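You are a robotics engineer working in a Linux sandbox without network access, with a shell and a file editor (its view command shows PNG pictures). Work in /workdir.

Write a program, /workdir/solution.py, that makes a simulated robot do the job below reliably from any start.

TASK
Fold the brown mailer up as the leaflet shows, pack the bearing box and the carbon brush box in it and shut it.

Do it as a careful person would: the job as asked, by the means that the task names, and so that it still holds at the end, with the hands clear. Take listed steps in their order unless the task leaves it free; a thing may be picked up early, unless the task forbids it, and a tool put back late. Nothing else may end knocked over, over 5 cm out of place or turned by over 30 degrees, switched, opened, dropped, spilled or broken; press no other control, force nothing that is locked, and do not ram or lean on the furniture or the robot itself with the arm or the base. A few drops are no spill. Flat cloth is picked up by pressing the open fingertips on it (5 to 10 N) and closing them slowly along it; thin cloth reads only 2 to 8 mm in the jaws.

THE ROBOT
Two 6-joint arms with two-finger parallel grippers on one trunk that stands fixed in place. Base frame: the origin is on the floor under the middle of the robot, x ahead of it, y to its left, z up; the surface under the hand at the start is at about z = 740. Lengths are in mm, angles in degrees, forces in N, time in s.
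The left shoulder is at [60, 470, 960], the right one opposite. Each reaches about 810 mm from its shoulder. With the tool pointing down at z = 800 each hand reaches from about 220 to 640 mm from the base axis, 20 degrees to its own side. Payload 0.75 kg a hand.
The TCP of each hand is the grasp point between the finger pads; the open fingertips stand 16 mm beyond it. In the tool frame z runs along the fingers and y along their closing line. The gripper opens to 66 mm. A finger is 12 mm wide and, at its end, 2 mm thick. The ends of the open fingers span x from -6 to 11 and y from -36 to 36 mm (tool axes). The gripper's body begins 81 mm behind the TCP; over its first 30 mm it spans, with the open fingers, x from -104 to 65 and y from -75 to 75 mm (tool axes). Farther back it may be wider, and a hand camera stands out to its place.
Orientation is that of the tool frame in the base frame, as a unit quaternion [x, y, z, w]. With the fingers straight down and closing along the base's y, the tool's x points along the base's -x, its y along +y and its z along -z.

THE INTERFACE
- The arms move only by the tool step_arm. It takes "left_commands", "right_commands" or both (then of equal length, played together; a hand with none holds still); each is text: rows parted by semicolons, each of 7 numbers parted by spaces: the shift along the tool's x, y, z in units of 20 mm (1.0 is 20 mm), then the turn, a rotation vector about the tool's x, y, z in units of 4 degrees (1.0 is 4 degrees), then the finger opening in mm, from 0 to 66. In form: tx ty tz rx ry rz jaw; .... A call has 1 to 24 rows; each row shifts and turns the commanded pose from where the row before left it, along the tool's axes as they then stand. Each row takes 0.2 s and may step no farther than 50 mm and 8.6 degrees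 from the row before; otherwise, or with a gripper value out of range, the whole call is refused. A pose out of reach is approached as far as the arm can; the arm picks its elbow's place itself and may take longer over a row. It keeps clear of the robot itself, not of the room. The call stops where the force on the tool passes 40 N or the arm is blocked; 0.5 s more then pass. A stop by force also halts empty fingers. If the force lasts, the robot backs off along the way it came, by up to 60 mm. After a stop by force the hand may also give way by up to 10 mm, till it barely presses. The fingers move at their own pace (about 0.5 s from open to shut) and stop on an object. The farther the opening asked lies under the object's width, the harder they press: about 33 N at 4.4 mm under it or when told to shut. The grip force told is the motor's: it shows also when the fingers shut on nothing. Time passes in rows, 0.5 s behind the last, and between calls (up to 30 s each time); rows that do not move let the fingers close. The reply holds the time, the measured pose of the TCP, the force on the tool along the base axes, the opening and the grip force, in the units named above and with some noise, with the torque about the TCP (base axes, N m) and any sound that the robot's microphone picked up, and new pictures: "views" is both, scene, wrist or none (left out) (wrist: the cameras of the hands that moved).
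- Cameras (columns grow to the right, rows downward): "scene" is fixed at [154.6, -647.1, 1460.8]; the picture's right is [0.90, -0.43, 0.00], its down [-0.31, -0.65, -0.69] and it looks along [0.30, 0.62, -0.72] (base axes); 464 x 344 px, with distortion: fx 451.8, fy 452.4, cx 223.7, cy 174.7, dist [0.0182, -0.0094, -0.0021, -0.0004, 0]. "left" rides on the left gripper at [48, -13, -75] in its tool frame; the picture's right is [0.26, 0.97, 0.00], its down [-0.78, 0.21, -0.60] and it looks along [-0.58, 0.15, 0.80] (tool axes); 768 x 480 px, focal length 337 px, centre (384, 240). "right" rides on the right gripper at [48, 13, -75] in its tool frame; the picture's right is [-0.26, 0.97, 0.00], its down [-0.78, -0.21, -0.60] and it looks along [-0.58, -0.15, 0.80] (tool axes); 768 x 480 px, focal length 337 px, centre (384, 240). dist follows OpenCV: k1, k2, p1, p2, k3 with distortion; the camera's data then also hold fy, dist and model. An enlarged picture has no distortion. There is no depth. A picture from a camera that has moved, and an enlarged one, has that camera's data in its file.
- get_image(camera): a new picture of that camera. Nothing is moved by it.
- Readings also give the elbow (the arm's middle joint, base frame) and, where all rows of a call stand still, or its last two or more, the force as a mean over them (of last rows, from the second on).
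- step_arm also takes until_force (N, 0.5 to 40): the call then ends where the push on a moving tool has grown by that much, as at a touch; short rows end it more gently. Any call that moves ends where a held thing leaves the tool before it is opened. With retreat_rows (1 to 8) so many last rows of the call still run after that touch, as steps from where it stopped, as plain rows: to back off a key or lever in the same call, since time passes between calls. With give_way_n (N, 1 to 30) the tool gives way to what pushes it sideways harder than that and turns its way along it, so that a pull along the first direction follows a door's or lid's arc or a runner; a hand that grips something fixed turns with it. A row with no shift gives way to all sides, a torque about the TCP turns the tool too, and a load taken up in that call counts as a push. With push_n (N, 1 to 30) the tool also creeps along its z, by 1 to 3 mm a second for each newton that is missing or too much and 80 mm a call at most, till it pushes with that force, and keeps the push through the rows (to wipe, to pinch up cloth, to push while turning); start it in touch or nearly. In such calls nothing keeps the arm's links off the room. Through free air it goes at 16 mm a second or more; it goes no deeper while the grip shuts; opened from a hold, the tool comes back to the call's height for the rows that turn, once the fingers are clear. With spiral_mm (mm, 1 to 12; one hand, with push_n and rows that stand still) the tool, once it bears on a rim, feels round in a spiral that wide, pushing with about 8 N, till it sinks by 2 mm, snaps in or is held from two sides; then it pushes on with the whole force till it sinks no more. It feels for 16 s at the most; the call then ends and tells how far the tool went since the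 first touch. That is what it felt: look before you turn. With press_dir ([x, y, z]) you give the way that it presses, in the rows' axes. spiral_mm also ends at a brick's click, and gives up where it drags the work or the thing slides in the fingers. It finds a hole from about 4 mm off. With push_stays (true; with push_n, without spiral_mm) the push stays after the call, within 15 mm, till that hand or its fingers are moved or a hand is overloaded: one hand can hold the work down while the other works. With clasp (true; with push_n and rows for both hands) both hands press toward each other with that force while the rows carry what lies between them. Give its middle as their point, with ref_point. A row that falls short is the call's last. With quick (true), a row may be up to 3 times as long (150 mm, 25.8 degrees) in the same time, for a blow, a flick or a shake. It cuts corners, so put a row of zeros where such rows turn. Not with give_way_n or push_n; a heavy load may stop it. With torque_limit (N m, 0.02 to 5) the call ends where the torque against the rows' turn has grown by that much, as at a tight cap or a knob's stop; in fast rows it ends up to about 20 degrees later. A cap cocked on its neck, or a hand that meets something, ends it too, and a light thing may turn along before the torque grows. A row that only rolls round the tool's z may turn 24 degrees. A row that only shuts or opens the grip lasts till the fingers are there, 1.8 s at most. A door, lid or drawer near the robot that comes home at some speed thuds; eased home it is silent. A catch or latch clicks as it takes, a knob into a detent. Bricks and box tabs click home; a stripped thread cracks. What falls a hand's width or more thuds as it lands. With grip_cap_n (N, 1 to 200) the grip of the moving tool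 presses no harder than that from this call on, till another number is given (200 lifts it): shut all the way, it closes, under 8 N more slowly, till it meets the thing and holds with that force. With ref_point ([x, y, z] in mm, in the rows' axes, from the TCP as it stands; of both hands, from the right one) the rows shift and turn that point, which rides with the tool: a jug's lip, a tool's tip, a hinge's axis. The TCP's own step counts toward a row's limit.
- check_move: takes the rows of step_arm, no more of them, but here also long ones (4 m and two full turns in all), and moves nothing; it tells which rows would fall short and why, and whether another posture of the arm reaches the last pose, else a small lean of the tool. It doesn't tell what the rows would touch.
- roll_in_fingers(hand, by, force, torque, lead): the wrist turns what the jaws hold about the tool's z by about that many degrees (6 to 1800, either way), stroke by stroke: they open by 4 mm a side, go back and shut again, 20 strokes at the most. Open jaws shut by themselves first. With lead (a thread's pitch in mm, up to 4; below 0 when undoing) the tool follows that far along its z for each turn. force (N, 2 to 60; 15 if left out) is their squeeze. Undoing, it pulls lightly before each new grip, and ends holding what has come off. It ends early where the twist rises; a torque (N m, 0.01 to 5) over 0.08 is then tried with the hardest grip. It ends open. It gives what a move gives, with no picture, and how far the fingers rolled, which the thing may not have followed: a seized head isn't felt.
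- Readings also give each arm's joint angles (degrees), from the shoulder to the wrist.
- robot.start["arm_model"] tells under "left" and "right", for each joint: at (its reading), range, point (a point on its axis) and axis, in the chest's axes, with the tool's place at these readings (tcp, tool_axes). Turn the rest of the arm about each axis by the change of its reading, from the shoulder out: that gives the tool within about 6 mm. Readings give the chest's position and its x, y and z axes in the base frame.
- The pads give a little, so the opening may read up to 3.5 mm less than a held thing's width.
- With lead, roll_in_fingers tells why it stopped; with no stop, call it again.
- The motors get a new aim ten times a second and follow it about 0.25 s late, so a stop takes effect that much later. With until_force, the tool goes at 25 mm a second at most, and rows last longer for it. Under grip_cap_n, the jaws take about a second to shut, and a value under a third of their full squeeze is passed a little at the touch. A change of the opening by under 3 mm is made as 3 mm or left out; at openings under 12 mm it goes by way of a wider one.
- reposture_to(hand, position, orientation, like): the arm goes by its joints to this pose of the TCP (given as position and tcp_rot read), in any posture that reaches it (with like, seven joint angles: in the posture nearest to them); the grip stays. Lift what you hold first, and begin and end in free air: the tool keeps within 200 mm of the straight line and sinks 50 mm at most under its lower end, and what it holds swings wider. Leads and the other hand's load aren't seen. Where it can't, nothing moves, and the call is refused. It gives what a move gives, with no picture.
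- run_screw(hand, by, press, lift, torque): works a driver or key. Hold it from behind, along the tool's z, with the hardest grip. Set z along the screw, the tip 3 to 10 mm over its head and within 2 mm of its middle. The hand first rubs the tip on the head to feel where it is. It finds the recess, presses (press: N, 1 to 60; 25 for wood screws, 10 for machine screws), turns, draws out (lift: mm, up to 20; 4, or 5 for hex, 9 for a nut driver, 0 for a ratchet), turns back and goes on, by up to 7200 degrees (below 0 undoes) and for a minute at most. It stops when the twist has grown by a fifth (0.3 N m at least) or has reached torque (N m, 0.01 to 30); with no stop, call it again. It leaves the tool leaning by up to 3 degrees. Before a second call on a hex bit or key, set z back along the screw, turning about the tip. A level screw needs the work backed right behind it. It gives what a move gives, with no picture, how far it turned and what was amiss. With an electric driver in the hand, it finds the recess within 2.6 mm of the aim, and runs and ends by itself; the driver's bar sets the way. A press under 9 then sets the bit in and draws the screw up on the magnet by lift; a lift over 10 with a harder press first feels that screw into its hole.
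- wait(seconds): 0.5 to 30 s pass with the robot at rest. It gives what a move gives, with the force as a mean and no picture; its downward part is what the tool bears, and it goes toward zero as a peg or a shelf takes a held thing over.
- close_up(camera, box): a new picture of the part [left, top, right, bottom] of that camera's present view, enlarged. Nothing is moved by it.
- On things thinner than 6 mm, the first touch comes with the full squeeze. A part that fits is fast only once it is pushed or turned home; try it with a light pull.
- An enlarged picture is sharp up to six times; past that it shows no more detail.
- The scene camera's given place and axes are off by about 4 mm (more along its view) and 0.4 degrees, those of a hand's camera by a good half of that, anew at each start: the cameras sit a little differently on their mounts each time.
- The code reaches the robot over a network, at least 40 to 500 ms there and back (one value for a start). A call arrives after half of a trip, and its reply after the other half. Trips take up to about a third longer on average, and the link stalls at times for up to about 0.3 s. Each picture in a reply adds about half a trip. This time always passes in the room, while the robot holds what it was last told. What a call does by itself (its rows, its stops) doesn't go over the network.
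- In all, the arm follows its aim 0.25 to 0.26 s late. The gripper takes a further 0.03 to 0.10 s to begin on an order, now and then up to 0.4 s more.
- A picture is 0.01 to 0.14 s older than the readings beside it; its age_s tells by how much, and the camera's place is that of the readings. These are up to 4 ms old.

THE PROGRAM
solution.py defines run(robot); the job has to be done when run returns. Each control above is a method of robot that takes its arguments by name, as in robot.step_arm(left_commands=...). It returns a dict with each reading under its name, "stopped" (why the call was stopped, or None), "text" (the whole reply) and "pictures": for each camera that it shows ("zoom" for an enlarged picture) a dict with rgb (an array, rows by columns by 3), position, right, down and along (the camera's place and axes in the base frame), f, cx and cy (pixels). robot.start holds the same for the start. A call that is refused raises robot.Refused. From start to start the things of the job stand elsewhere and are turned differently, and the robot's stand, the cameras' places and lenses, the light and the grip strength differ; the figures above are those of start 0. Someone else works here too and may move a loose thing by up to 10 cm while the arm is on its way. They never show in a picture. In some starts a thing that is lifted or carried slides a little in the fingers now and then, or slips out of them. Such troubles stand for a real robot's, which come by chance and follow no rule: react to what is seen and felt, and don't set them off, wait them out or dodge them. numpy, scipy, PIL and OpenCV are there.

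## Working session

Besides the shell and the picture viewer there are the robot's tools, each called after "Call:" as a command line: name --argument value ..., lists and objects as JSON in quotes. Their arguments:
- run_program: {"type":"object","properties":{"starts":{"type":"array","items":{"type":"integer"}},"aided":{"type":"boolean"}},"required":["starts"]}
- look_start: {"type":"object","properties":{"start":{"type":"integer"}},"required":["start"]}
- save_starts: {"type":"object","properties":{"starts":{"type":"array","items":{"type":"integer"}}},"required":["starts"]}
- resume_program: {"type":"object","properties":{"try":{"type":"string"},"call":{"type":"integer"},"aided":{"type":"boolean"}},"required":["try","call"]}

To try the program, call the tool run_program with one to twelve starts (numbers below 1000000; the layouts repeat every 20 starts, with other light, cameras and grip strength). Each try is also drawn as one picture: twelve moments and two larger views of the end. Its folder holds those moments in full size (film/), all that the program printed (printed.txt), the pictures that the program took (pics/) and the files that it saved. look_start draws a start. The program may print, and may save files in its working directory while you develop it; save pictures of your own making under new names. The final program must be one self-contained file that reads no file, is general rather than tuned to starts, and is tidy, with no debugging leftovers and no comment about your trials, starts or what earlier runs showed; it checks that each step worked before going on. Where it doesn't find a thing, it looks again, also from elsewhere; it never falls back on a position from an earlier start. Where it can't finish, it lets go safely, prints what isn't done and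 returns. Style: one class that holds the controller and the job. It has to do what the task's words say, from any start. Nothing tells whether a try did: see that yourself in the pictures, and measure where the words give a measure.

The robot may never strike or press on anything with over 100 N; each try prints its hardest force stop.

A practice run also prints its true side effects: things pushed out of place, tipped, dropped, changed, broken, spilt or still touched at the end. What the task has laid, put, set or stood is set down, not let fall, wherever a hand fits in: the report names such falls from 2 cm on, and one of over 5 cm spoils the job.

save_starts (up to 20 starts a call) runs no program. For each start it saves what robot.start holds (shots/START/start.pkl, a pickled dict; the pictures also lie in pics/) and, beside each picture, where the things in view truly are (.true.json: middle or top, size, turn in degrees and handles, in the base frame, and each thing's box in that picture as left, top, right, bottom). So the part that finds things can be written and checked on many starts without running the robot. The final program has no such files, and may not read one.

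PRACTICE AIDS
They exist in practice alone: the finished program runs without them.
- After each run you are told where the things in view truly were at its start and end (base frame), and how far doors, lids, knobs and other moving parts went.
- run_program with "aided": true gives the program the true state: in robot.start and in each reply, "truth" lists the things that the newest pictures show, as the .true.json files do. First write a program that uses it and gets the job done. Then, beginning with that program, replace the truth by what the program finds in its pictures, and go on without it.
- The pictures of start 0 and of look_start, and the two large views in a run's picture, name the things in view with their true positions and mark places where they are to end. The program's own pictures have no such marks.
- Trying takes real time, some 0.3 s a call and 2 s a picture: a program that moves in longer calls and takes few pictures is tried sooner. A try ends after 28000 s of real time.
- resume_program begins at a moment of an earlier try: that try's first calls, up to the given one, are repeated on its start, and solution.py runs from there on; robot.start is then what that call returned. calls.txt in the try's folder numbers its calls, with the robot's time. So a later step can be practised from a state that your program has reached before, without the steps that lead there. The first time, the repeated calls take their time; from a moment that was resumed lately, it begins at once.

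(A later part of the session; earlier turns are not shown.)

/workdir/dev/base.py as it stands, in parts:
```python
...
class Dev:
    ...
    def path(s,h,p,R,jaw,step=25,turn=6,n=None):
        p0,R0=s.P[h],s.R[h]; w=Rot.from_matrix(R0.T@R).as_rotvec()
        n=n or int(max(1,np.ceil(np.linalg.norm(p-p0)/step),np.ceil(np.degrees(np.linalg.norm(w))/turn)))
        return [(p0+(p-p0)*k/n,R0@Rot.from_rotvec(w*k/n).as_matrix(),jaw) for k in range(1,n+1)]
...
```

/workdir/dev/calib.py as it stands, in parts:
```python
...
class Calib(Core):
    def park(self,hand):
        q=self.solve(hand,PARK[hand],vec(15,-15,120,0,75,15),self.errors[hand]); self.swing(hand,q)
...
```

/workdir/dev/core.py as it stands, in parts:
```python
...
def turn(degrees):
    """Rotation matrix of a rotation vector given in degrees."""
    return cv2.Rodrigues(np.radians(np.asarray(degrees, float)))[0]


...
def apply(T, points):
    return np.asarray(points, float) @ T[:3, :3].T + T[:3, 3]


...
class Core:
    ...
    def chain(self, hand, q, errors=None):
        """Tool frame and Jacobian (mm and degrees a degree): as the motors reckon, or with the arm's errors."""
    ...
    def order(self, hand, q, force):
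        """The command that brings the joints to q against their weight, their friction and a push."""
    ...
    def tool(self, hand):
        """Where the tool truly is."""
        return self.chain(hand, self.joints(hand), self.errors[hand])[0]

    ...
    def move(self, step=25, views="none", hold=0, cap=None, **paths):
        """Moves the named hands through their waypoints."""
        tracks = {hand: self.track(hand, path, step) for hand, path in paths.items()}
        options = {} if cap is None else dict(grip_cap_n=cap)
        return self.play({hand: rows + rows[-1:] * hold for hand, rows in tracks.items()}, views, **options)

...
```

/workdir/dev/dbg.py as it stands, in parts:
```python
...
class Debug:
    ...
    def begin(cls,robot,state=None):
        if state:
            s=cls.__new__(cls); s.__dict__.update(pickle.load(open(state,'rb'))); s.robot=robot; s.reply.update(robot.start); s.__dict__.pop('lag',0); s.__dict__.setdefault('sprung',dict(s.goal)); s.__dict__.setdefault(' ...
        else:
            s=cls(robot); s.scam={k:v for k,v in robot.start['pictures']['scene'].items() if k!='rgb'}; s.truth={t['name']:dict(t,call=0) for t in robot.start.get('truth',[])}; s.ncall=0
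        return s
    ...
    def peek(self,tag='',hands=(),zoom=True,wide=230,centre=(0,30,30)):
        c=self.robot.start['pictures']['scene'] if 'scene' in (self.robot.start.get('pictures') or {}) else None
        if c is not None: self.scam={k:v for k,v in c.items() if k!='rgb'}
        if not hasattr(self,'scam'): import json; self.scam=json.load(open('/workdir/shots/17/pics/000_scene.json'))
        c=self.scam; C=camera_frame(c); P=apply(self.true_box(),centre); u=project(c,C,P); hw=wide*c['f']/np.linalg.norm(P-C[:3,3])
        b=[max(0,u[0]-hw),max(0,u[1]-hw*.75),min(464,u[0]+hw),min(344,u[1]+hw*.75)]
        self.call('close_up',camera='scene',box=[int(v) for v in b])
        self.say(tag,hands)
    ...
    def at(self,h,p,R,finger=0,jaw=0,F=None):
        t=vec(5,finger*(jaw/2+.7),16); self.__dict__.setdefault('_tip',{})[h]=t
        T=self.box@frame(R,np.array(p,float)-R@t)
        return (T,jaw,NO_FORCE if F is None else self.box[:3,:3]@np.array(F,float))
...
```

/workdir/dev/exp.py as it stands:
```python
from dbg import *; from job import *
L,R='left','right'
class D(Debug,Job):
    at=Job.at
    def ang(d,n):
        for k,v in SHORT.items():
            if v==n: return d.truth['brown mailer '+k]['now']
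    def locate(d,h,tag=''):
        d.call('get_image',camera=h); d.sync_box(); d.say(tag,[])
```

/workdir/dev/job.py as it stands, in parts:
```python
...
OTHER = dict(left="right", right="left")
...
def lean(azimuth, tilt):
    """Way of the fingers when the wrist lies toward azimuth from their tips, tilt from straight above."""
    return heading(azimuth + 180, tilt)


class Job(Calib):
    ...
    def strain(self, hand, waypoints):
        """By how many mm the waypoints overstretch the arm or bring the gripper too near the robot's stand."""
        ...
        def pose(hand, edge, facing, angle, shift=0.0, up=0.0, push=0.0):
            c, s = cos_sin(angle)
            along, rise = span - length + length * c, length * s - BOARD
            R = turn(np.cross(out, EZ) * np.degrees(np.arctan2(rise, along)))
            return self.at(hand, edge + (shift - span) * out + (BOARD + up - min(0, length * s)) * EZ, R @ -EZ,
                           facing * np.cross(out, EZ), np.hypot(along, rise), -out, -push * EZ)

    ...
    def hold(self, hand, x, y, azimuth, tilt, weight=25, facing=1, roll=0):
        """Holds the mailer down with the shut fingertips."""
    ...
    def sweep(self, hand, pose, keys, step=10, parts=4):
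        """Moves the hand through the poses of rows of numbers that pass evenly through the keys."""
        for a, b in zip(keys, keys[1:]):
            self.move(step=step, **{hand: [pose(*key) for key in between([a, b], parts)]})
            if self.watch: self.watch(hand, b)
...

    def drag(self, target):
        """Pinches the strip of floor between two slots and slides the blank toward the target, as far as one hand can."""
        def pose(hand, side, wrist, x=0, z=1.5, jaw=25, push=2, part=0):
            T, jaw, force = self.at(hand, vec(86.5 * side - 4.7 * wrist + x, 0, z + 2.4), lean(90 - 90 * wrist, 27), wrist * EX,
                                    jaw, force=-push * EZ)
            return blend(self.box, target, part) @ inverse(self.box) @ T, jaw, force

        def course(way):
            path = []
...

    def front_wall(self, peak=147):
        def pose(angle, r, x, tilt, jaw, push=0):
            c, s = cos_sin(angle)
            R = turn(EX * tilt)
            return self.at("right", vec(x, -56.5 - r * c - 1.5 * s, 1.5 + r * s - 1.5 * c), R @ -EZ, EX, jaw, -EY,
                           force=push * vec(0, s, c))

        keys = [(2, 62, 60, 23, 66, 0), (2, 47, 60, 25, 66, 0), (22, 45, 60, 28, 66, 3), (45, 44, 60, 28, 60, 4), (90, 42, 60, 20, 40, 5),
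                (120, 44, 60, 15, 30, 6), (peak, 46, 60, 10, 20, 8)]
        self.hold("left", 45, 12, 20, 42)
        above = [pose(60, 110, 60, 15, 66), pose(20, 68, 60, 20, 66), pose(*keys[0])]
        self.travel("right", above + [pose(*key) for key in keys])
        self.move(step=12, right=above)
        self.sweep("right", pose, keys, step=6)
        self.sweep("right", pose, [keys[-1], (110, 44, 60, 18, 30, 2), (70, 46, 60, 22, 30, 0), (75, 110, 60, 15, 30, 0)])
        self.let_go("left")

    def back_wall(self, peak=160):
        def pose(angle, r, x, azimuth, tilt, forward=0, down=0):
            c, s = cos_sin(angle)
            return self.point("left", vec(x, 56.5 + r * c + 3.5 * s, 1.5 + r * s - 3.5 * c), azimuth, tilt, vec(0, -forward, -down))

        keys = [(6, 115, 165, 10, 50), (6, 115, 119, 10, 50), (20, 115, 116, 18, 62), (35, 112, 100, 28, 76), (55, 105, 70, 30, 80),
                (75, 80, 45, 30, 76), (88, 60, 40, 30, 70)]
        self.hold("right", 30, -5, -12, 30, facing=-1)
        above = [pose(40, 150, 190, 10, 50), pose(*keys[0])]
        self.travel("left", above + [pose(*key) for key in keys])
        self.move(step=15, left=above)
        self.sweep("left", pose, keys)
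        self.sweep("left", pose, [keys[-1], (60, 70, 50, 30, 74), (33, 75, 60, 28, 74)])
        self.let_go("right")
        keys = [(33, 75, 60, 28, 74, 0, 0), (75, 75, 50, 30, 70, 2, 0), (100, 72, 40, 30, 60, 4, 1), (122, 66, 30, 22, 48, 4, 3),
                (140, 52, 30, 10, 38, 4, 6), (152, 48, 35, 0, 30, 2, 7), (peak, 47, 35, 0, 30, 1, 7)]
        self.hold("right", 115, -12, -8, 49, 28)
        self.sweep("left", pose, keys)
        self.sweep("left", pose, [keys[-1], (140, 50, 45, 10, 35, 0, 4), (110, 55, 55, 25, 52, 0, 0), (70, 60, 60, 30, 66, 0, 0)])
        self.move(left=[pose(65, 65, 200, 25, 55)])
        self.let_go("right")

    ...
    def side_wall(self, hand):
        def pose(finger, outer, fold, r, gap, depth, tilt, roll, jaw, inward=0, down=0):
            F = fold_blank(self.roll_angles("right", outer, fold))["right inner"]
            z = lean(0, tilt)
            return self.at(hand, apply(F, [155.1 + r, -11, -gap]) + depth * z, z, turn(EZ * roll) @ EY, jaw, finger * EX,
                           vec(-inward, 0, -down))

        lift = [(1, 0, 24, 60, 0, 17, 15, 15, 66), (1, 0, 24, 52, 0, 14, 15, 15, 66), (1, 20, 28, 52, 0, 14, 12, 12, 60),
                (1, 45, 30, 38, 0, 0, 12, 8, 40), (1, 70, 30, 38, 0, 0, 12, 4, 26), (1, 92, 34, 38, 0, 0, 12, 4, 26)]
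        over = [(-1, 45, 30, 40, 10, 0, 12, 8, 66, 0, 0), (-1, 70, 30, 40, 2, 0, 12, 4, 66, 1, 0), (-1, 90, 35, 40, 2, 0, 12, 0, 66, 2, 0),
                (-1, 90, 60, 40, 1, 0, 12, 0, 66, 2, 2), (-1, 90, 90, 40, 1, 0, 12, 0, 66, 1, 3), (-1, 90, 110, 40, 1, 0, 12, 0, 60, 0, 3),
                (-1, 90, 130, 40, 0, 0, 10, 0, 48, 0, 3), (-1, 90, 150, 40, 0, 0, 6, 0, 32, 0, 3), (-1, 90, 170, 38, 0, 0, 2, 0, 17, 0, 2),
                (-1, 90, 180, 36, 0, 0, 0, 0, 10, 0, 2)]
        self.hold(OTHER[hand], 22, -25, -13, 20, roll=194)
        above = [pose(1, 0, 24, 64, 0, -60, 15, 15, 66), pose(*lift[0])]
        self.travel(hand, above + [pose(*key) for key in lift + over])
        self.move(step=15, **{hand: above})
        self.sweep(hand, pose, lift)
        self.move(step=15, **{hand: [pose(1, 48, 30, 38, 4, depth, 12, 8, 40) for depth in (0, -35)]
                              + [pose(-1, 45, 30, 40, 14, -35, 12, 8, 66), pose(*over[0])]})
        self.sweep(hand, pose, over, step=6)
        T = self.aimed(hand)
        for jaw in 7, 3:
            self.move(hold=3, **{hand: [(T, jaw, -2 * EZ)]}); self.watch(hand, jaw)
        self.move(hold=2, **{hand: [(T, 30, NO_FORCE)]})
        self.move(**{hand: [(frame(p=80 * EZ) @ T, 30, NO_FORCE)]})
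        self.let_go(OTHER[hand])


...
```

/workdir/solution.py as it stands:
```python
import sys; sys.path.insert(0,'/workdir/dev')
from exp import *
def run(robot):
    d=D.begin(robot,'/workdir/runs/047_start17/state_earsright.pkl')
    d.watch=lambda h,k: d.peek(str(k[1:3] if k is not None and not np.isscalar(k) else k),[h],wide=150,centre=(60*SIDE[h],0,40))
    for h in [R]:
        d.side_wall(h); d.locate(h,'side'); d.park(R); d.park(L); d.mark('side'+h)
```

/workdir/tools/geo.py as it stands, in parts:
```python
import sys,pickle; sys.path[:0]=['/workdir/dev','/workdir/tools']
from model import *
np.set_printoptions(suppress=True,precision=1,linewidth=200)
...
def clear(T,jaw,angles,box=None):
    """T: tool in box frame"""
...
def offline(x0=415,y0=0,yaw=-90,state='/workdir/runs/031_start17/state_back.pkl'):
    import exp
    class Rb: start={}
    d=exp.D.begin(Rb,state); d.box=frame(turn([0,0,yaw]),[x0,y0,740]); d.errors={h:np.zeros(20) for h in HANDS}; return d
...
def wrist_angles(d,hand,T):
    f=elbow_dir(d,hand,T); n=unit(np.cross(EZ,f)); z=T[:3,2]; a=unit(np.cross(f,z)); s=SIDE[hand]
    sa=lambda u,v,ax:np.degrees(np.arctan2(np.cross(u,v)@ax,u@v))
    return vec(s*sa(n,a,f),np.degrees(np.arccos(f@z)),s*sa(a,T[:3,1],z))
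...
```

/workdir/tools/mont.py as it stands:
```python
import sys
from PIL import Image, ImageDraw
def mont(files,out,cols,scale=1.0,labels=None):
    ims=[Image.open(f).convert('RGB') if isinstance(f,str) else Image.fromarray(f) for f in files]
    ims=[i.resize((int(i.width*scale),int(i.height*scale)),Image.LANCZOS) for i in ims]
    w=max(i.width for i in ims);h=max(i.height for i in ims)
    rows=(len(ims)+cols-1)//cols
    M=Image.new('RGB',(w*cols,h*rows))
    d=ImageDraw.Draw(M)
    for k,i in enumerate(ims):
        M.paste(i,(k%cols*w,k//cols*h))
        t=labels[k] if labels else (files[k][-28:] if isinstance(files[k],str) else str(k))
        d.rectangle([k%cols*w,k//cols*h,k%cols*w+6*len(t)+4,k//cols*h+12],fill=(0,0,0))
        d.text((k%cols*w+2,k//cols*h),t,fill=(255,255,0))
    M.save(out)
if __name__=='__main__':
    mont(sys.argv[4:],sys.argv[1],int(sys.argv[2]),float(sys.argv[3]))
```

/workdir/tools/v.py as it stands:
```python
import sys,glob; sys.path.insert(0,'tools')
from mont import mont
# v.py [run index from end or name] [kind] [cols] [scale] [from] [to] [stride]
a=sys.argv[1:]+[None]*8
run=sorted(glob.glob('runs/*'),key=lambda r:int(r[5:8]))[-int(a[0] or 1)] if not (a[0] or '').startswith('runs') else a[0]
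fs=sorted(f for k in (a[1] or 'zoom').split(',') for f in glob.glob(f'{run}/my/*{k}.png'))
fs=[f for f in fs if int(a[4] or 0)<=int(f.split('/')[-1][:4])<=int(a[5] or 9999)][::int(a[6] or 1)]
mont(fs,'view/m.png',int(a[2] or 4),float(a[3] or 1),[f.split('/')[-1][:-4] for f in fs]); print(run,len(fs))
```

Call:
resume_program --try "047_start17" --call 369 --aided true

```text
start 17: the program crashed; ended at 568 s after 5 calls; force stops 0; side effects: mailer is still touched; picture: runs/048_start17/film.png
truly, at the start (base frame, mm): brown mailer middle [345.0, 23.0, 741.0], turned -87.0 degrees; bearing box middle [443.0, 352.0, 749.0], turned 171.0 degrees; brown mailer inside top [349.0, 24.0, 743.0], turned -87.0 degrees; carbon brush box middle [431.0, -275.0, 748.0], turned 22.0 degrees; brown mailer right outer wall middle [352.0, -97.0, 741.0], turned to -0.0 degrees (shut 90.0, open 0.0); brown mailer right wall top middle [354.0, -128.0, 741.0], turned to 0.0 degrees (shut 90.0, open 0.0); brown mailer right inner wall middle [356.0, -159.0, 741.0], turned to 0.0 degrees (shut 90.0, open 0.0); brown mailer right front ear middle [269.0, -96.0, 741.0], turned to -0.0 degrees (shut 90.0, open 0.0); brown mailer right back ear middle [434.0, -86.0, 741.0], turned to 0.0 degrees (shut 90.0, open 0.0); brown mailer front wall middle [262.0, 19.0, 741.0], turned to 0.0 degrees (shut 90.0, open 0.0); brown mailer back wall middle [429.0, 28.0, 741.0], turned to -0.0 degrees (shut 90.0, open 0.0); brown mailer left inner wall middle [335.0, 205.0, 741.0], turned to 0.0 degrees (shut 90.0, open 0.0); brown mailer right lid wing middle [518.0, -69.0, 741.0], turned to 0.0 degrees (shut 90.0, open 0.0); brown mailer left wall top middle [337.0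, 175.0, 741.0], turned to 0.0 degrees (shut 90.0, open 0.0); brown mailer left back ear middle [421.0, 143.0, 741.0], turned to 0.0 degrees (shut 90.0, open 0.0); brown mailer left outer wall middle [338.0, 144.0, 741.0], turned to -0.0 degrees (shut 90.0, open 0.0)
truly, at the end (base frame, mm): brown mailer middle [388.0, 12.0, 741.0], turned -68.0 degrees; bearing box middle [443.0, 352.0, 749.0], turned 171.0 degrees; carbon brush box middle [431.0, -275.0, 748.0], turned 22.0 degrees; brown mailer front wall middle [323.0, -14.0, 765.0], turned to 59.4 degrees (shut 90.0, open 0.0); brown mailer left outer wall middle [342.0, 124.0, 741.0], turned to 0.0 degrees (shut 90.0, open 0.0); brown mailer left back ear middle [393.0, 120.0, 775.0], turned to 71.6 degrees (shut 90.0, open 0.0); brown mailer back wall middle [451.0, 38.0, 767.0], turned to 65.3 degrees (shut 90.0, open 0.0); brown mailer left wall top middle [330.0, 153.0, 742.0], turned to 0.8 degrees (shut 90.0, open 0.0); brown mailer left inner wall middle [320.0, 179.0, 753.0], turned to 23.4 degrees (shut 90.0, open 0.0); brown mailer lid middle [482.0, 51.0, 842.0], turned to 0.9 degrees (shut 90.0, open 0.0); brown mailer right outer wall middle [434.0, -100.0, 742.0], turned to 0.1 degrees (shut 90.0, open 0.0); brown mailer left lid wing middle [443.0, 145.0, 843.0], turned to 1.4 degrees (shut 90.0, open 0.0); brown mailer right wall top middle [446.0, -128.0, 742.0], turned to 1.1 degrees (shut 90.0, open 0.0); brown mailer right lid wing middle [521.0, -43.0, 843.0], turned to -0.0 degrees (shut 90.0, open 0.0); black plug middle [310.0, -368.0, 770.0], turned -90.0 degrees; green plug middle [348.0, -368.0, 770.0], turned -90.0 degrees
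truly, parts that move: brown mailer right outer wall turns from 90 (shut) to 0 (open) degrees: -0 at the start, -0.1 to 1.9 on the way, 0.1 at the end; brown mailer right wall top turns from 90 (shut) to 0 (open) degrees: 0 at the start, 0 to 1.2 on the way, 1.1 at the end; brown mailer right inner wall turns from 90 (shut) to 0 (open) degrees: 0 at the start, 0 to 23.9 on the way, 23.8 at the end; brown mailer right front ear turns from 90 (shut) to 0 (open) degrees: -0 at the start, -7.5 to 147.8 on the way, 77 at the end; brown mailer right back ear turns from 90 (shut) to 0 (open) degrees: 0 at the start, -1 to 136.5 on the way, 70.2 at the end; brown mailer front wall turns from 90 (shut) to 0 (open) degrees: 0 at the start, 0 to 93.6 on the way, 59.4 at the end; brown mailer back wall turns from 90 (shut) to 0 (open) degrees: -0 at the start, -0 to 79.9 on the way, 65.3 at the end; brown mailer left inner wall turns from 90 (shut) to 0 (open) degrees: 0 at the start, 0 to 23.5 on the way, 23.4 at the end
Traceback (most recent call last):
  File "solution.py", line 7, in run
    d.side_wall(h); d.locate(h,'side'); d.park(R); d.park(L); d.mark('side'+h)
    ~~~~~~~~~~~^^^
  File "/workdir/dev/job.py", line 278, in side_wall
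    self.travel(hand, above + [pose(*key) for key in lift + over])
    ~~~~~~~~~~~^^^^^^^^^^^^^^^^^^^^^^^^^^^^^^^^^^^^^^^^^^^^^^^^^^^
  File "/workdir/dev/job.py", line 60, in travel
    self.swing(hand, self.posture(hand, waypoints))
                     ~~~~~~~~~~~~^^^^^^^^^^^^^^^^^
  File "/workdir/dev/job.py", line 57, in posture
    raise Failed(f"the {hand} hand can't reach its work")
core.Failed: the right hand can't reach its work
```

```bash
cd /workdir; cat > tools/dry.py <<'EOF'
"""runs solution.py with a robot that does exactly as told: finds reach errors before a real try"""
import sys,os,runpy,io,contextlib; sys.path[:0]=['/workdir/dev','/workdir/tools']; os.makedirs('/tmp/dry',exist_ok=True); os.chdir('/tmp/dry')
import exp; from exp import *
worst={}
def note(d,h,q):
    w=worst.setdefault(h,dict(q5=99,q6=0,q4=0,strain=-99)); w['q5']=min(w['q5'],abs(q[4])); w['q6']=max(w['q6'],abs(q[5])); w['q4']=max(w['q4'],abs(q[3]))
    w['strain']=max(w['strain'],d.strain(h,[(d.chain(h,q,d.errors[h])[0],0,0)]))
def play(d,tracks,views='none',**o):
    for h,rows in tracks.items():
        for q,jaw,f in rows: d.order(h,q,f); note(d,h,q)
        d.jaw[h]=jaw; d.reply[h+'_force']=-f; d.reply[h+'_grip_width']=jaw+4; d.reply[h+'_finger_force']=8
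def swing(d,h,q): d.order(h,q,NO_FORCE); note(d,h,q)
D.play=play; D.swing=swing; D.joints=lambda d,h:d.goal[h]
for n in('peek','locate','near','settle','call','say'): setattr(D,n,lambda *a,**k:None)
def mark(d,n): print('dry',n,{h:{k:int(v) for k,v in w.items()} for h,w in worst.items()}); worst.clear()
D.mark=mark
class Rb: start={}
runpy.run_path('/workdir/solution.py')['run'](Rb)
EOF
cat > /tmp/t.py <<'EOF'
import sys; sys.path.insert(0,"/workdir/tools")
from geo import *
d=offline(388,12,-68)
for r in(-15,0,15):
    print(r,[wrist_angles(d,h,d.at(h,vec(205,-11,8),lean(0,15),turn(EZ*r)@EY,66,EX)[0]) for h in HANDS])
EOF
python /tmp/t.py
```

```text
Traceback (most recent call last):
  File "/tmp/t.py", line 5, in <module>
    print(r,[wrist_angles(d,h,d.at(h,vec(205,-11,8),lean(0,15),turn(EZ*r)@EY,66,EX)[0]) for h in HANDS])
                                                    ^^^^
NameError: name 'lean' is not defined. Did you mean: 'len'?
```

```bash
cd /workdir; sed -i 's/^from model import \*/from job import */' tools/geo.py; python /tmp/t.py
```

```text
-15 [array([  16.6,   19.1, -111.7]), array([  19.2,   50.4, -165.8])]
0 [array([  16.1,   18.5, -124.5]), array([ 19.6,  49.1, 179.3])]
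15 [array([  15.9,   17.7, -137.8]), array([ 20. ,  47.8, 164.1])]
```

```bash
cd /workdir; sed -i 's/turn(EZ \* roll) @ EY, jaw, finger/turn(-EZ * roll) @ EY, jaw, finger/' dev/job.py; python tools/dry.py 2>&1 | tail -5
```

```text
dry sideright {'left': {'q5': 26, 'q6': 170, 'q4': 5, 'strain': -49}, 'right': {'q5': 50, 'q6': 165, 'q4': 15, 'strain': -19}}
```

Call:
resume_program --try "047_start17" --call 369 --aided true

```text
start 17: the program ran to its end; ended at 629 s after 48 calls; force stops 0; side effects: none; picture: runs/049_start17/film.png
truly, at the start (base frame, mm): brown mailer middle [345.0, 23.0, 741.0], turned -87.0 degrees; bearing box middle [443.0, 352.0, 749.0], turned 171.0 degrees; brown mailer inside top [349.0, 24.0, 743.0], turned -87.0 degrees; carbon brush box middle [431.0, -275.0, 748.0], turned 22.0 degrees; brown mailer right outer wall middle [352.0, -97.0, 741.0], turned to -0.0 degrees (shut 90.0, open 0.0); brown mailer right wall top middle [354.0, -128.0, 741.0], turned to 0.0 degrees (shut 90.0, open 0.0); brown mailer right inner wall middle [356.0, -159.0, 741.0], turned to 0.0 degrees (shut 90.0, open 0.0); brown mailer right front ear middle [269.0, -96.0, 741.0], turned to -0.0 degrees (shut 90.0, open 0.0); brown mailer right back ear middle [434.0, -86.0, 741.0], turned to 0.0 degrees (shut 90.0, open 0.0); brown mailer front wall middle [262.0, 19.0, 741.0], turned to 0.0 degrees (shut 90.0, open 0.0); brown mailer back wall middle [429.0, 28.0, 741.0], turned to -0.0 degrees (shut 90.0, open 0.0); brown mailer left inner wall middle [335.0, 205.0, 741.0], turned to 0.0 degrees (shut 90.0, open 0.0); brown mailer right lid wing middle [518.0, -69.0, 741.0], turned to 0.0 degrees (shut 90.0, open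 0.0); brown mailer left wall top middle [337.0, 175.0, 741.0], turned to 0.0 degrees (shut 90.0, open 0.0); brown mailer left back ear middle [421.0, 143.0, 741.0], turned to 0.0 degrees (shut 90.0, open 0.0); brown mailer left outer wall middle [338.0, 144.0, 741.0], turned to -0.0 degrees (shut 90.0, open 0.0)
truly, at the end (base frame, mm): brown mailer middle [381.0, 40.0, 741.0], turned -71.0 degrees; bearing box middle [443.0, 352.0, 749.0], turned 171.0 degrees; brown mailer inside top [385.0, 41.0, 743.0], turned -71.0 degrees; carbon brush box middle [431.0, -275.0, 748.0], turned 22.0 degrees; black plug middle [310.0, -368.0, 770.0], turned -90.0 degrees; green plug middle [348.0, -368.0, 770.0], turned -90.0 degrees; brown plug middle [386.0, -368.0, 770.0], turned -90.0 degrees; blue plug middle [424.0, -368.0, 770.0], turned -90.0 degrees; brown mailer left lid wing middle [444.0, 170.0, 843.0], turned to 1.3 degrees (shut 90.0, open 0.0); folded work shorts middle [412.0, 587.0, 764.0], turned -89.0 degrees; folded work shorts middle [403.0, 582.0, 748.0], turned -91.0 degrees; brown mailer left back ear middle [393.0, 148.0, 775.0], turned to 71.5 degrees (shut 90.0, open 0.0); brown mailer left outer wall middle [341.0, 154.0, 742.0], turned to 0.1 degrees (shut 90.0, open 0.0); brown mailer left front ear middle [302.0, 115.0, 776.0], turned to 73.8 degrees (shut 90.0, open 0.0); brown mailer right inner wall middle [429.0, -96.0, 812.0], turned to 23.2 degrees (shut 90.0, open 0.0); brown mailer tuck flap middle [508.0, 85.0, 913.0], turned to -0.0 degrees (shut 90.0, open 0.0)
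truly, parts that move: brown mailer right outer wall turns from 90 (shut) to 0 (open) degrees: -0 at the start, -0 to 85.4 on the way, 46.9 at the end; brown mailer right wall top turns from 90 (shut) to 0 (open) degrees: 0 at the start, -6.3 to 10.5 on the way, 2 at the end; brown mailer right inner wall turns from 90 (shut) to 0 (open) degrees: 0 at the start, 0 to 49.2 on the way, 23.2 at the end; brown mailer right front ear turns from 90 (shut) to 0 (open) degrees: -0 at the start, -0 to 86.8 on the way, 76.9 at the end; brown mailer right back ear turns from 90 (shut) to 0 (open) degrees: 0 at the start, 0 to 87.3 on the way, 70.4 at the end; brown mailer front wall turns from 90 (shut) to 0 (open) degrees: 0 at the start, 0 to 59.4 on the way, 58.7 at the end; brown mailer back wall turns from 90 (shut) to 0 (open) degrees: -0 at the start, -0 to 65.3 on the way, 65.2 at the end; brown mailer left inner wall turns from 90 (shut) to 0 (open) degrees: 0 at the start, 0 to 23.4 on the way, 23.4 at the end
379 (0, 24) ri26 box[388, 13, 741]-68  r:(201,-10,8) F(2,-5,2) w66/0
381 (20, 28) ri37 ro11 rt6 box[387, 13, 741]-68  r:(185,-12,45) F(0,-1,-4) w60/1
383 (45, 30) ri46 ro31 rt10 box[387, 13, 741]-68  r:(150,-11,82) F(2,-1,-2) w40/0
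385 (70, 30) ri48 ro53 box[387, 13, 741]-68  r:(112,-11,97) F(2,-5,1) w26/0
387 (92, 34) rbe83 rfe82 ri49 ro76 box[387, 14, 741]-68  r:(71,-10,96) F(3,-5,0) w26/0
390 (70, 30) rbe70 rfe77 ri26 ro36 rt1 box[387, 14, 741]-68  r:(109,-13,99) F(1,-2,1) w66/0
392 (90, 35) ri29 ro52 box[387, 14, 741]-68  r:(70,-12,99) F(3,-5,1) w66/0
394 (90, 60) ri31 ro60 rt4 box[387, 14, 741]-68  r:(57,-13,85) F(4,-4,2) w66/0
396 (90, 90) ri26 ro65 rt2 box[387, 14, 741]-68  r:(53,-10,70) F(7,-6,11) w66/0
398 (90, 110)  box[387, 14, 741]-68  r:(53,-12,47) F(0,2,2) w60/1
400 (90, 130) ro67 box[387, 14, 741]-68  r:(59,-10,34) F(4,-5,3) w48/0
402 (90, 150) rfe80 ri20 ro73 box[387, 15, 741]-68  r:(70,-9,31) F(7,-10,11) w34/2
404 (90, 170) rfe84 ri13 ro81 rt-5 box[387, 15, 741]-68  r:(80,-8,30) F(6,-11,12) w18/1
406 (90, 180) ri10 box[387, 15, 741]-68  r:(87,-8,29) F(5,-7,10) w11/1
408 7 ri8 ro83 box[387, 15, 741]-67  r:(87,-8,30) F(5,-8,12) w8/2
410 3 rbe87 rfe87 ro85 box[387, 15, 741]-67  r:(86,-8,30) F(3,-3,14) w5/6
415 side rbe72 rfe77 ri25 ro57 rt2 box[382, 39, 741]-70 
MARK sideright call 417
```

```bash
cd /workdir; python tools/v.py 1 zoom 5 0.55 380 410 1
```

```text
runs/049_start17 15
```

View /workdir/view/m.png

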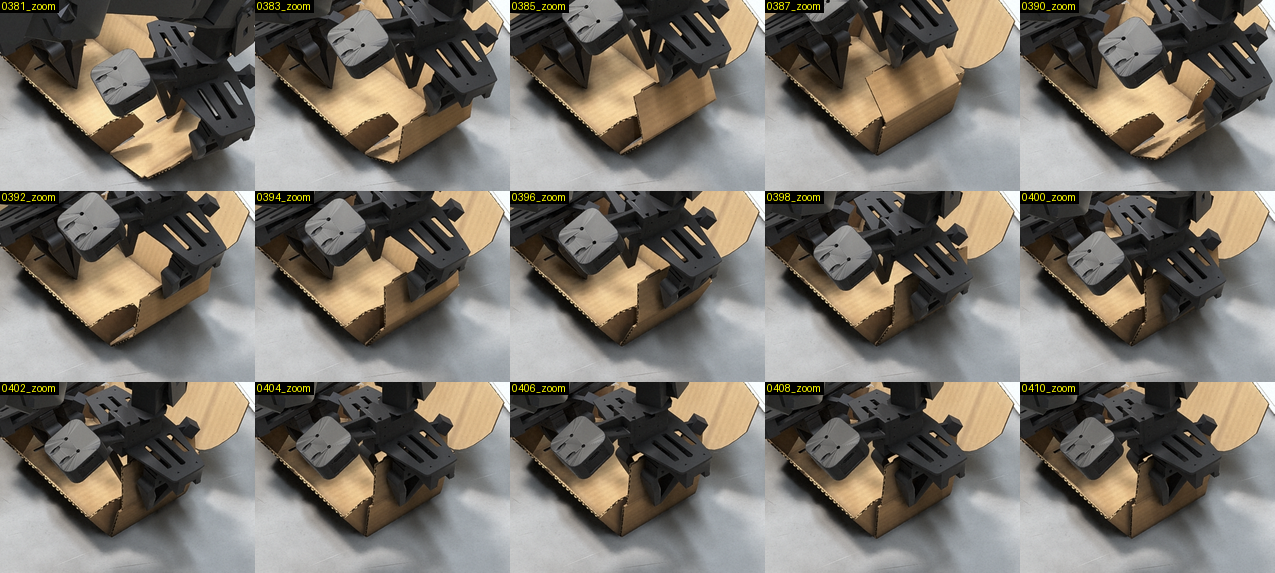

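```bash
cd /workdir; python - <<'EOF'
s=open('dev/job.py').read()
a=s.index("        lift = [(1, 0, 24, 60"); b=s.index("        self.hold(OTHER[hand], 22, -25")
s=s[:a]+'''        lift = [(1, 0, 24, 60, 0, 17, 15, 15, 66), (1, 0, 24, 52, 0, 14, 15, 15, 66), (1, 12, 42, 52, 0, 14, 12, 12, 60),
                (1, 35, 56, 38, 0, 0, 12, 8, 40), (1, 65, 58, 38, 0, 0, 12, 4, 26), (1, 92, 62, 38, 0, 0, 12, 4, 26)]
        over = [(-1, 35, 27, 38, 10, 0, 12, 8, 66, 0, 0), (-1, 60, 50, 38, 2, 0, 12, 4, 66, 1, 0), (-1, 90, 62, 40, 1, 0, 12, 0, 66, 3, 1),
                (-1, 90, 90, 40, 1, 0, 12, 0, 66, 2, 3), (-1, 90, 110, 40, 1, 0, 12, 0, 58, 1, 3),
                (-1, 90, 130, 40, 0, 0, 10, 0, 46, 0, 3), (-1, 90, 150, 40, 0, 0, 6, 0, 31, 0, 3), (-1, 90, 170, 38, 0, 0, 2, 0, 17, 0, 2),
                (-1, 90, 180, 36, 0, 0, 0, 0, 10, 0, 2)]
'''+s[b:]
s=s.replace('''[pose(1, 48, 30, 38, 4, depth, 12, 8, 40) for depth in (0, -35)]
                              + [pose(-1, 45, 30, 40, 14, -35, 12, 8, 66), pose(*over[0])]})''','''[pose(*lift[-2])] + [pose(1, 38, 27, 38, 4, depth, 12, 8, 40) for depth in (0, -40)]
                              + [pose(-1, 35, 27, 38, 14, -45, 12, 8, 66), pose(*over[0])]})''')
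open('dev/job.py','w').write(s)
EOF
python tools/dry.py 2>&1 | tail -5
```

```text
dry sideright {'left': {'q5': 26, 'q6': 170, 'q4': 5, 'strain': -49}, 'right': {'q5': 50, 'q6': 168, 'q4': 15, 'strain': -16}}
```

Call:
resume_program --try "047_start17" --call 369 --aided true

```text
start 17: the program ran to its end; ended at 637 s after 45 calls; force stops 0; side effects: none; picture: runs/050_start17/film.png
truly, at the start (base frame, mm): brown mailer middle [345.0, 23.0, 741.0], turned -87.0 degrees; bearing box middle [443.0, 352.0, 749.0], turned 171.0 degrees; brown mailer inside top [349.0, 24.0, 743.0], turned -87.0 degrees; carbon brush box middle [431.0, -275.0, 748.0], turned 22.0 degrees; brown mailer right outer wall middle [352.0, -97.0, 741.0], turned to -0.0 degrees (shut 90.0, open 0.0); brown mailer right wall top middle [354.0, -128.0, 741.0], turned to 0.0 degrees (shut 90.0, open 0.0); brown mailer right inner wall middle [356.0, -159.0, 741.0], turned to 0.0 degrees (shut 90.0, open 0.0); brown mailer right front ear middle [269.0, -96.0, 741.0], turned to -0.0 degrees (shut 90.0, open 0.0); brown mailer right back ear middle [434.0, -86.0, 741.0], turned to 0.0 degrees (shut 90.0, open 0.0); brown mailer front wall middle [262.0, 19.0, 741.0], turned to 0.0 degrees (shut 90.0, open 0.0); brown mailer back wall middle [429.0, 28.0, 741.0], turned to -0.0 degrees (shut 90.0, open 0.0); brown mailer left inner wall middle [335.0, 205.0, 741.0], turned to 0.0 degrees (shut 90.0, open 0.0); brown mailer right lid wing middle [518.0, -69.0, 741.0], turned to 0.0 degrees (shut 90.0, open 0.0); brown mailer left wall top middle [337.0, 175.0, 741.0], turned to 0.0 degrees (shut 90.0, open 0.0); brown mailer left back ear middle [421.0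, 143.0, 741.0], turned to 0.0 degrees (shut 90.0, open 0.0); brown mailer left outer wall middle [338.0, 144.0, 741.0], turned to -0.0 degrees (shut 90.0, open 0.0)
truly, at the end (base frame, mm): brown mailer middle [386.0, 14.0, 741.0], turned -68.0 degrees; bearing box middle [443.0, 352.0, 749.0], turned 171.0 degrees; brown mailer inside top [390.0, 16.0, 743.0], turned -68.0 degrees; carbon brush box middle [431.0, -275.0, 748.0], turned 22.0 degrees; black plug middle [310.0, -368.0, 770.0], turned -90.0 degrees; green plug middle [348.0, -368.0, 770.0], turned -90.0 degrees; brown plug middle [386.0, -368.0, 770.0], turned -90.0 degrees; blue plug middle [424.0, -368.0, 770.0], turned -90.0 degrees; folded work shorts middle [412.0, 587.0, 764.0], turned -89.0 degrees; brown mailer left lid wing middle [439.0, 145.0, 845.0], turned to 1.3 degrees (shut 90.0, open 0.0); folded work shorts middle [403.0, 582.0, 748.0], turned -91.0 degrees; brown mailer left back ear middle [391.0, 121.0, 775.0], turned to 71.5 degrees (shut 90.0, open 0.0); brown mailer left outer wall middle [341.0, 126.0, 742.0], turned to 0.0 degrees (shut 90.0, open 0.0); brown mailer right inner wall middle [431.0, -96.0, 814.0], turned to 64.1 degrees (shut 90.0, open 0.0); brown mailer right wall top middle [435.0, -106.0, 788.0], turned to 1.5 degrees (shut 90.0, open 0.0); brown mailer left front ear middle [306.0, 86.0, 776.0], turned to 73.9 degrees (shut 90.0, open 0.0)
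truly, parts that move: brown mailer right outer wall turns from 90 (shut) to 0 (open) degrees: -0 at the start, -0 to 96 on the way, 52.4 at the end; brown mailer right wall top turns from 90 (shut) to 0 (open) degrees: 0 at the start, 0 to 14.3 on the way, 1.5 at the end; brown mailer right inner wall turns from 90 (shut) to 0 (open) degrees: 0 at the start, 0 to 111.3 on the way, 64.1 at the end; brown mailer right front ear turns from 90 (shut) to 0 (open) degrees: -0 at the start, -0 to 101.8 on the way, 77 at the end; brown mailer right back ear turns from 90 (shut) to 0 (open) degrees: 0 at the start, 0 to 104.1 on the way, 70.7 at the end; brown mailer front wall turns from 90 (shut) to 0 (open) degrees: 0 at the start, 0 to 63.1 on the way, 63.1 at the end; brown mailer back wall turns from 90 (shut) to 0 (open) degrees: -0 at the start, -0 to 67.3 on the way, 67.3 at the end; brown mailer left inner wall turns from 90 (shut) to 0 (open) degrees: 0 at the start, 0 to 23.4 on the way, 23.4 at the end
378 (0, 24)  box[388, 13, 741]-68  r:(201,-11,8) F(2,-4,1) w66/1
380 (12, 42) ri37 ro11 rt6 box[387, 13, 741]-68  r:(184,-12,41) F(1,-1,-3) w60/0
382 (35, 56) ri46 ro32 rt10 box[387, 13, 741]-68  r:(147,-11,74) F(2,-1,-3) w40/0
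384 (65, 58) rbe75 ro62 box[387, 14, 741]-68  r:(102,-10,91) F(4,-6,1) w26/0
386 (92, 62) rbe92 rfe92 ri49 ro91 box[387, 14, 741]-68  r:(56,-11,83) F(4,-6,2) w26/0
389 (60, 50) rfe77 ri31 ro67 rt3 box[387, 14, 741]-68  r:(112,-11,93) F(2,-6,1) w66/0
391 (90, 62) rbe103 rfe101 ri42 ro96 rt9 box[387, 14, 741]-68  r:(53,-12,85) F(3,-5,1) w66/0
393 (90, 90) ri67 rt14 box[387, 14, 741]-68  r:(45,-12,67) F(-0,2,4) w66/0
395 (90, 110) rbe98 rfe97 ri91 ro94 box[387, 14, 741]-68  r:(47,-12,53) F(3,-2,5) w58/0
397 (90, 130) rbe94 rfe93 ri106 ro92 rt8 box[387, 14, 741]-68  r:(49,-10,47) F(2,-9,13) w46/1
399 (90, 150) F61 rbe90 rfe90 ri111 ro90 rt13 box[387, 15, 741]-68  r:(56,-9,40) F(2,-7,14) w39/20
401 (90, 170) rt14 box[387, 15, 741]-68  r:(63,-10,39) F(0,-8,17) w38/20
403 (90, 180)  box[387, 15, 741]-68  r:(67,-10,40) F(-3,-6,15) w38/20
405 7  box[387, 15, 741]-68  r:(67,-9,40) F(-2,-6,15) w38/20
407 3 B67 F63 box[387, 15, 741]-68  r:(67,-9,40) F(-3,-5,16) w38/19
412 side rbe71 rfe77 ri64 ro52 rt2 box[386, 14, 741]-68 
MARK sideright call 414
```

```bash
cd /workdir; python tools/v.py 1 zoom 3 0.9 393 407 1
```

```text
runs/050_start17 8
```

View /workdir/view/m.png

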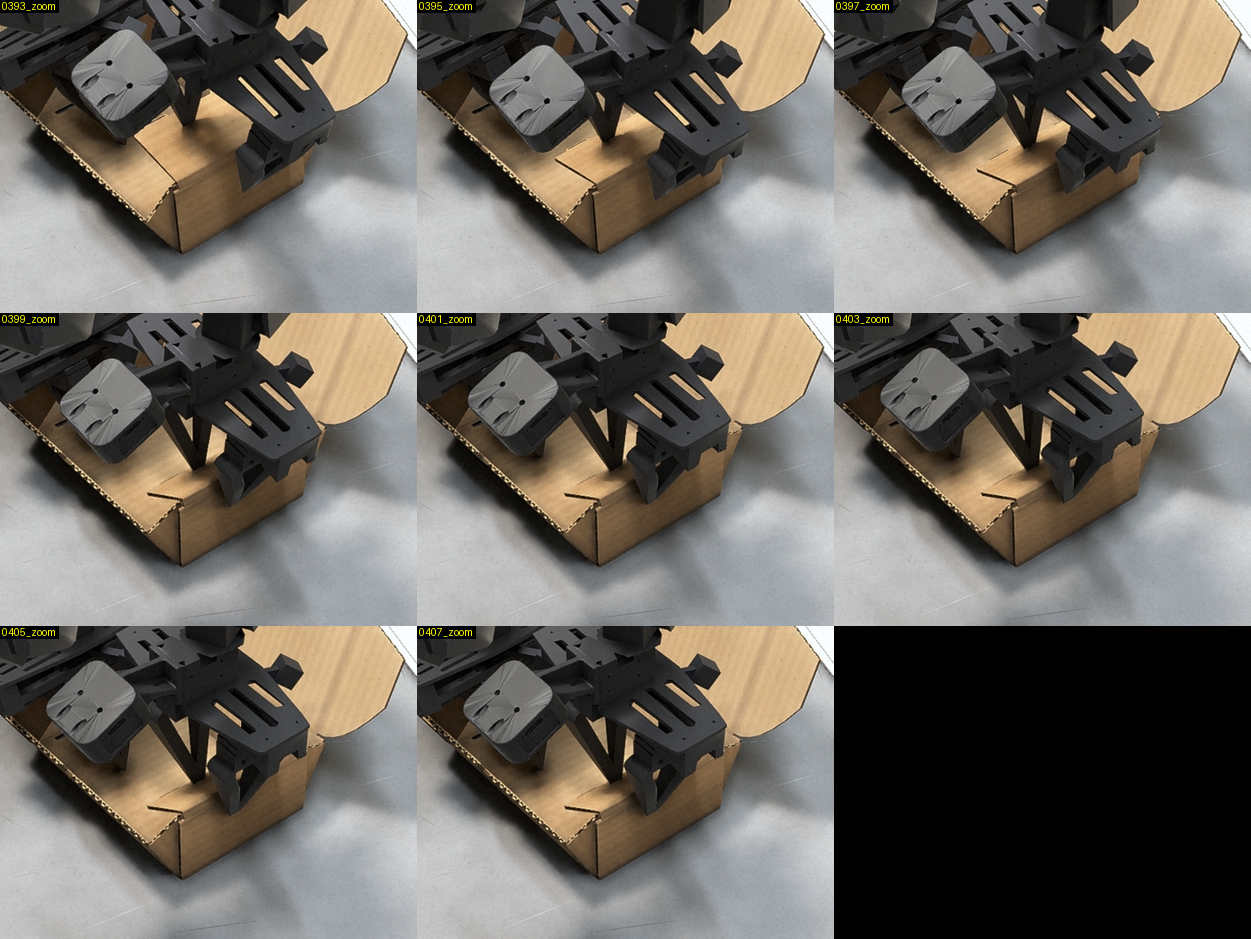

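```bash
cd /workdir
python - <<'EOF'
s=open('dev/job.py').read()
s=s.replace('''    def drag(self''','''    def press(self, hand, waypoint, most=26):
        """Pushes down harder until the fingertips are as low as the waypoint."""
        T, jaw, force = waypoint
        for _ in range(5):
            high = apply(self.tool(hand), TIP)[2] - apply(T, TIP)[2]
            if high < 1 or force[2] <= -most:
                break
            force = vec(*force[:2], max(-most, force[2] - min(1.3 * high, 7)))
            self.move(**{hand: [(T, jaw, force)]})
            if self.watch: self.watch(hand, round(force[2]))

    def drag(self''')
s=s.replace("def front_wall(self, peak=147)","def front_wall(self, peak=168)")
s=s.replace('''(120, 44, 60, 15, 30, 6), (peak, 46, 60, 10, 20, 8)]''','''(120, 44, 60, 15, 30, 6), (145, 46, 60, 10, 20, 8), (peak, 46, 60, 8, 20, 12)]''')
s=s.replace('''        self.sweep("right", pose, [keys[-1], (110,''','''        self.press("right", pose(*keys[-1]))
        self.sweep("right", pose, [keys[-1], (140, 46, 60, 10, 20, 5), (110,''').replace("(70, 46, 60, 22, 30, 0), (75, 110,","(78, 46, 60, 22, 30, 0), (80, 110,")
s=s.replace('self.hold("left", 45, 12, 20, 42)','self.hold("left", 45, 15, 20, 42)')
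s=s.replace("def back_wall(self, peak=160)","def back_wall(self, peak=163)").replace('self.hold("right", 115, -12, -8, 49, 28)','self.hold("right", 115, -12, -8, 49, 32)')
s=s.replace('''(140, 52, 30, 10, 38, 4, 6), (152, 48, 35, 0, 30, 2, 7), (peak, 47, 35, 0, 30, 1, 7)]''','''(140, 52, 25, 10, 38, 4, 6), (152, 48, 25, 0, 30, 2, 9), (peak, 47, 25, 0, 30, 1, 12)]''')
s=s.replace('''        self.sweep("left", pose, [keys[-1], (140, 50, 45''','''        self.press("left", pose(*keys[-1]))
        self.sweep("left", pose, [keys[-1], (140, 50, 45''')
open('dev/job.py','w').write(s)
EOF
cat > solution.py <<'EOF'
import sys; sys.path.insert(0,'/workdir/dev')
from exp import *
def run(robot):
    d=D.begin(robot,'/workdir/runs/043_start17/state_pre.pkl')
    d.watch=lambda h,k: d.peek(str(k if np.isscalar(k) else k[0]),[h]) if np.isscalar(k) or k[0]>105 else 0
    d.front_wall(); d.locate(R,'front'); d.park(R); d.park(L); d.mark('front')
    d.back_wall(); d.watch=None; d.locate(L,'back'); d.park(R); d.park(L); d.mark('back')
EOF
python tools/dry.py 2>&1 | tail -5
```

```text
dry front {'left': {'q5': 37, 'q6': 112, 'q4': 64, 'strain': -87}, 'right': {'q5': 32, 'q6': 43, 'q4': 44, 'strain': -4}}
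dry back {'right': {'q5': 31, 'q6': 130, 'q4': 77, 'strain': -59}, 'left': {'q5': 25, 'q6': 135, 'q4': 80, 'strain': -14}}
```

Call:
resume_program --try "043_start17" --call 208 --aided true

```text
start 17: the program crashed; ended at 350 s after 14 calls; force stops 1, the hardest at 40 N; side effects: mailer is still touched; mailer front is still touched; picture: runs/051_start17/film.png
truly, at the start (base frame, mm): brown mailer middle [345.0, 23.0, 741.0], turned -87.0 degrees; bearing box middle [443.0, 352.0, 749.0], turned 171.0 degrees; brown mailer inside top [349.0, 24.0, 743.0], turned -87.0 degrees; carbon brush box middle [431.0, -275.0, 748.0], turned 22.0 degrees; brown mailer right outer wall middle [352.0, -97.0, 741.0], turned to -0.0 degrees (shut 90.0, open 0.0); brown mailer right wall top middle [354.0, -128.0, 741.0], turned to 0.0 degrees (shut 90.0, open 0.0); brown mailer right inner wall middle [356.0, -159.0, 741.0], turned to 0.0 degrees (shut 90.0, open 0.0); brown mailer right front ear middle [269.0, -96.0, 741.0], turned to -0.0 degrees (shut 90.0, open 0.0); brown mailer right back ear middle [434.0, -86.0, 741.0], turned to 0.0 degrees (shut 90.0, open 0.0); brown mailer front wall middle [262.0, 19.0, 741.0], turned to 0.0 degrees (shut 90.0, open 0.0); brown mailer back wall middle [429.0, 28.0, 741.0], turned to -0.0 degrees (shut 90.0, open 0.0); brown mailer left inner wall middle [335.0, 205.0, 741.0], turned to 0.0 degrees (shut 90.0, open 0.0); brown mailer right lid wing middle [518.0, -69.0, 741.0], turned to 0.0 degrees (shut 90.0, open 0.0); brown mailer left wall top middle [337.0, 175.0, 741.0], turned to 0.0 degrees (shut 90.0, open 0.0); brown mailer left back ear middle [421.0, 143.0, 741.0], turned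 to 0.0 degrees (shut 90.0, open 0.0); brown mailer left outer wall middle [338.0, 144.0, 741.0], turned to -0.0 degrees (shut 90.0, open 0.0)
truly, at the end (base frame, mm): brown mailer middle [396.0, 12.0, 741.0], turned -76.0 degrees; bearing box middle [443.0, 352.0, 749.0], turned 171.0 degrees; brown mailer inside top [400.0, 13.0, 743.0], turned -76.0 degrees; carbon brush box middle [431.0, -275.0, 748.0], turned 22.0 degrees; brown mailer right front ear middle [386.0, -109.0, 761.0], turned to -6.2 degrees (shut 90.0, open 0.0); brown mailer front wall middle [361.0, 3.0, 760.0], turned to 137.7 degrees (shut 90.0, open 0.0); brown mailer left outer wall middle [367.0, 129.0, 742.0], turned to 0.9 degrees (shut 90.0, open 0.0); brown mailer right outer wall middle [425.0, -106.0, 742.0], turned to 0.5 degrees (shut 90.0, open 0.0); brown mailer back wall middle [475.0, 31.0, 753.0], turned to 24.1 degrees (shut 90.0, open 0.0); brown mailer left front ear middle [330.0, 114.0, 761.0], turned to -6.2 degrees (shut 90.0, open 0.0); brown mailer left back ear middle [446.0, 142.0, 752.0], turned to 0.4 degrees (shut 90.0, open 0.0); brown mailer left wall top middle [359.0, 159.0, 742.0], turned to 0.5 degrees (shut 90.0, open 0.0); brown mailer right wall top middle [432.0, -136.0, 742.0], turned to 0.7 degrees (shut 90.0, open 0.0); brown mailer right back ear middle [502.0, -80.0, 752.0], turned to -0.1 degrees (shut 90.0, open 0.0); brown mailer right inner wall middle [439.0, -163.0, 754.0], turned to 23.9 degrees (shut 90.0, open 0.0); brown mailer left inner wall middle [353.0, 186.0, 754.0], turned to 23.4 degrees (shut 90.0, open 0.0)
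truly, parts that move: brown mailer right outer wall turns from 90 (shut) to 0 (open) degrees: -0 at the start, -0 to 0.5 on the way, 0.5 at the end; brown mailer right wall top turns from 90 (shut) to 0 (open) degrees: 0 at the start, 0 to 0.8 on the way, 0.7 at the end; brown mailer right inner wall turns from 90 (shut) to 0 (open) degrees: 0 at the start, 0 to 24 on the way, 23.9 at the end; brown mailer right front ear turns from 90 (shut) to 0 (open) degrees: -0 at the start, -6.2 to -0 on the way, -6.2 at the end; brown mailer right back ear turns from 90 (shut) to 0 (open) degrees: 0 at the start, -0.1 to 0 on the way, -0.1 at the end; brown mailer front wall turns from 90 (shut) to 0 (open) degrees: 0 at the start, 0 to 137.7 on the way, 137.7 at the end; brown mailer back wall turns from 90 (shut) to 0 (open) degrees: -0 at the start, -0 to 24.1 on the way, 24.1 at the end; brown mailer left inner wall turns from 90 (shut) to 0 (open) degrees: 0 at the start, 0 to 23.5 on the way, 23.4 at the end
221 120 B24 F121 li24 ri24 box[394, 11, 741]-77  r:(60,-36,40) F(3,-8,1) w31/1
Traceback (most recent call last):
  File "solution.py", line 6, in run
    d.front_wall(); d.locate(R,'front'); d.park(R); d.park(L); d.mark('front')
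    ~~~~~~~~~~~~^^
  File "/workdir/dev/job.py", line 223, in front_wall
    self.sweep("right", pose, keys, step=6)
    ~~~~~~~~~~^^^^^^^^^^^^^^^^^^^^^^^^^^^^^
  File "/workdir/dev/job.py", line 153, in sweep
    self.move(step=step, **{hand: [pose(*key) for key in between([a, b], parts)]})
    ~~~~~~~~~^^^^^^^^^^^^^^^^^^^^^^^^^^^^^^^^^^^^^^^^^^^^^^^^^^^^^^^^^^^^^^^^^^^^^
  File "/workdir/dev/core.py", line 312, in move
    return self.play({hand: rows + rows[-1:] * hold for hand, rows in tracks.items()}, views, **options)
           ~~~~~~~~~^^^^^^^^^^^^^^^^^^^^^^^^^^^^^^^^^^^^^^^^^^^^^^^^^^^^^^^^^^^^^^^^^^^^^^^^^^^^^^^^^^^^
  File "/workdir/dev/core.py", line 305, in play
    raise kind("the move was stopped: " + str(reply["stopped"] or "out of reach"))
core.Failed: the move was stopped: stopped in row 4 (left hand): the force on the tool passed its limit at 40 N (the readings are from after the stop); the commanded pose is now the measured one
```

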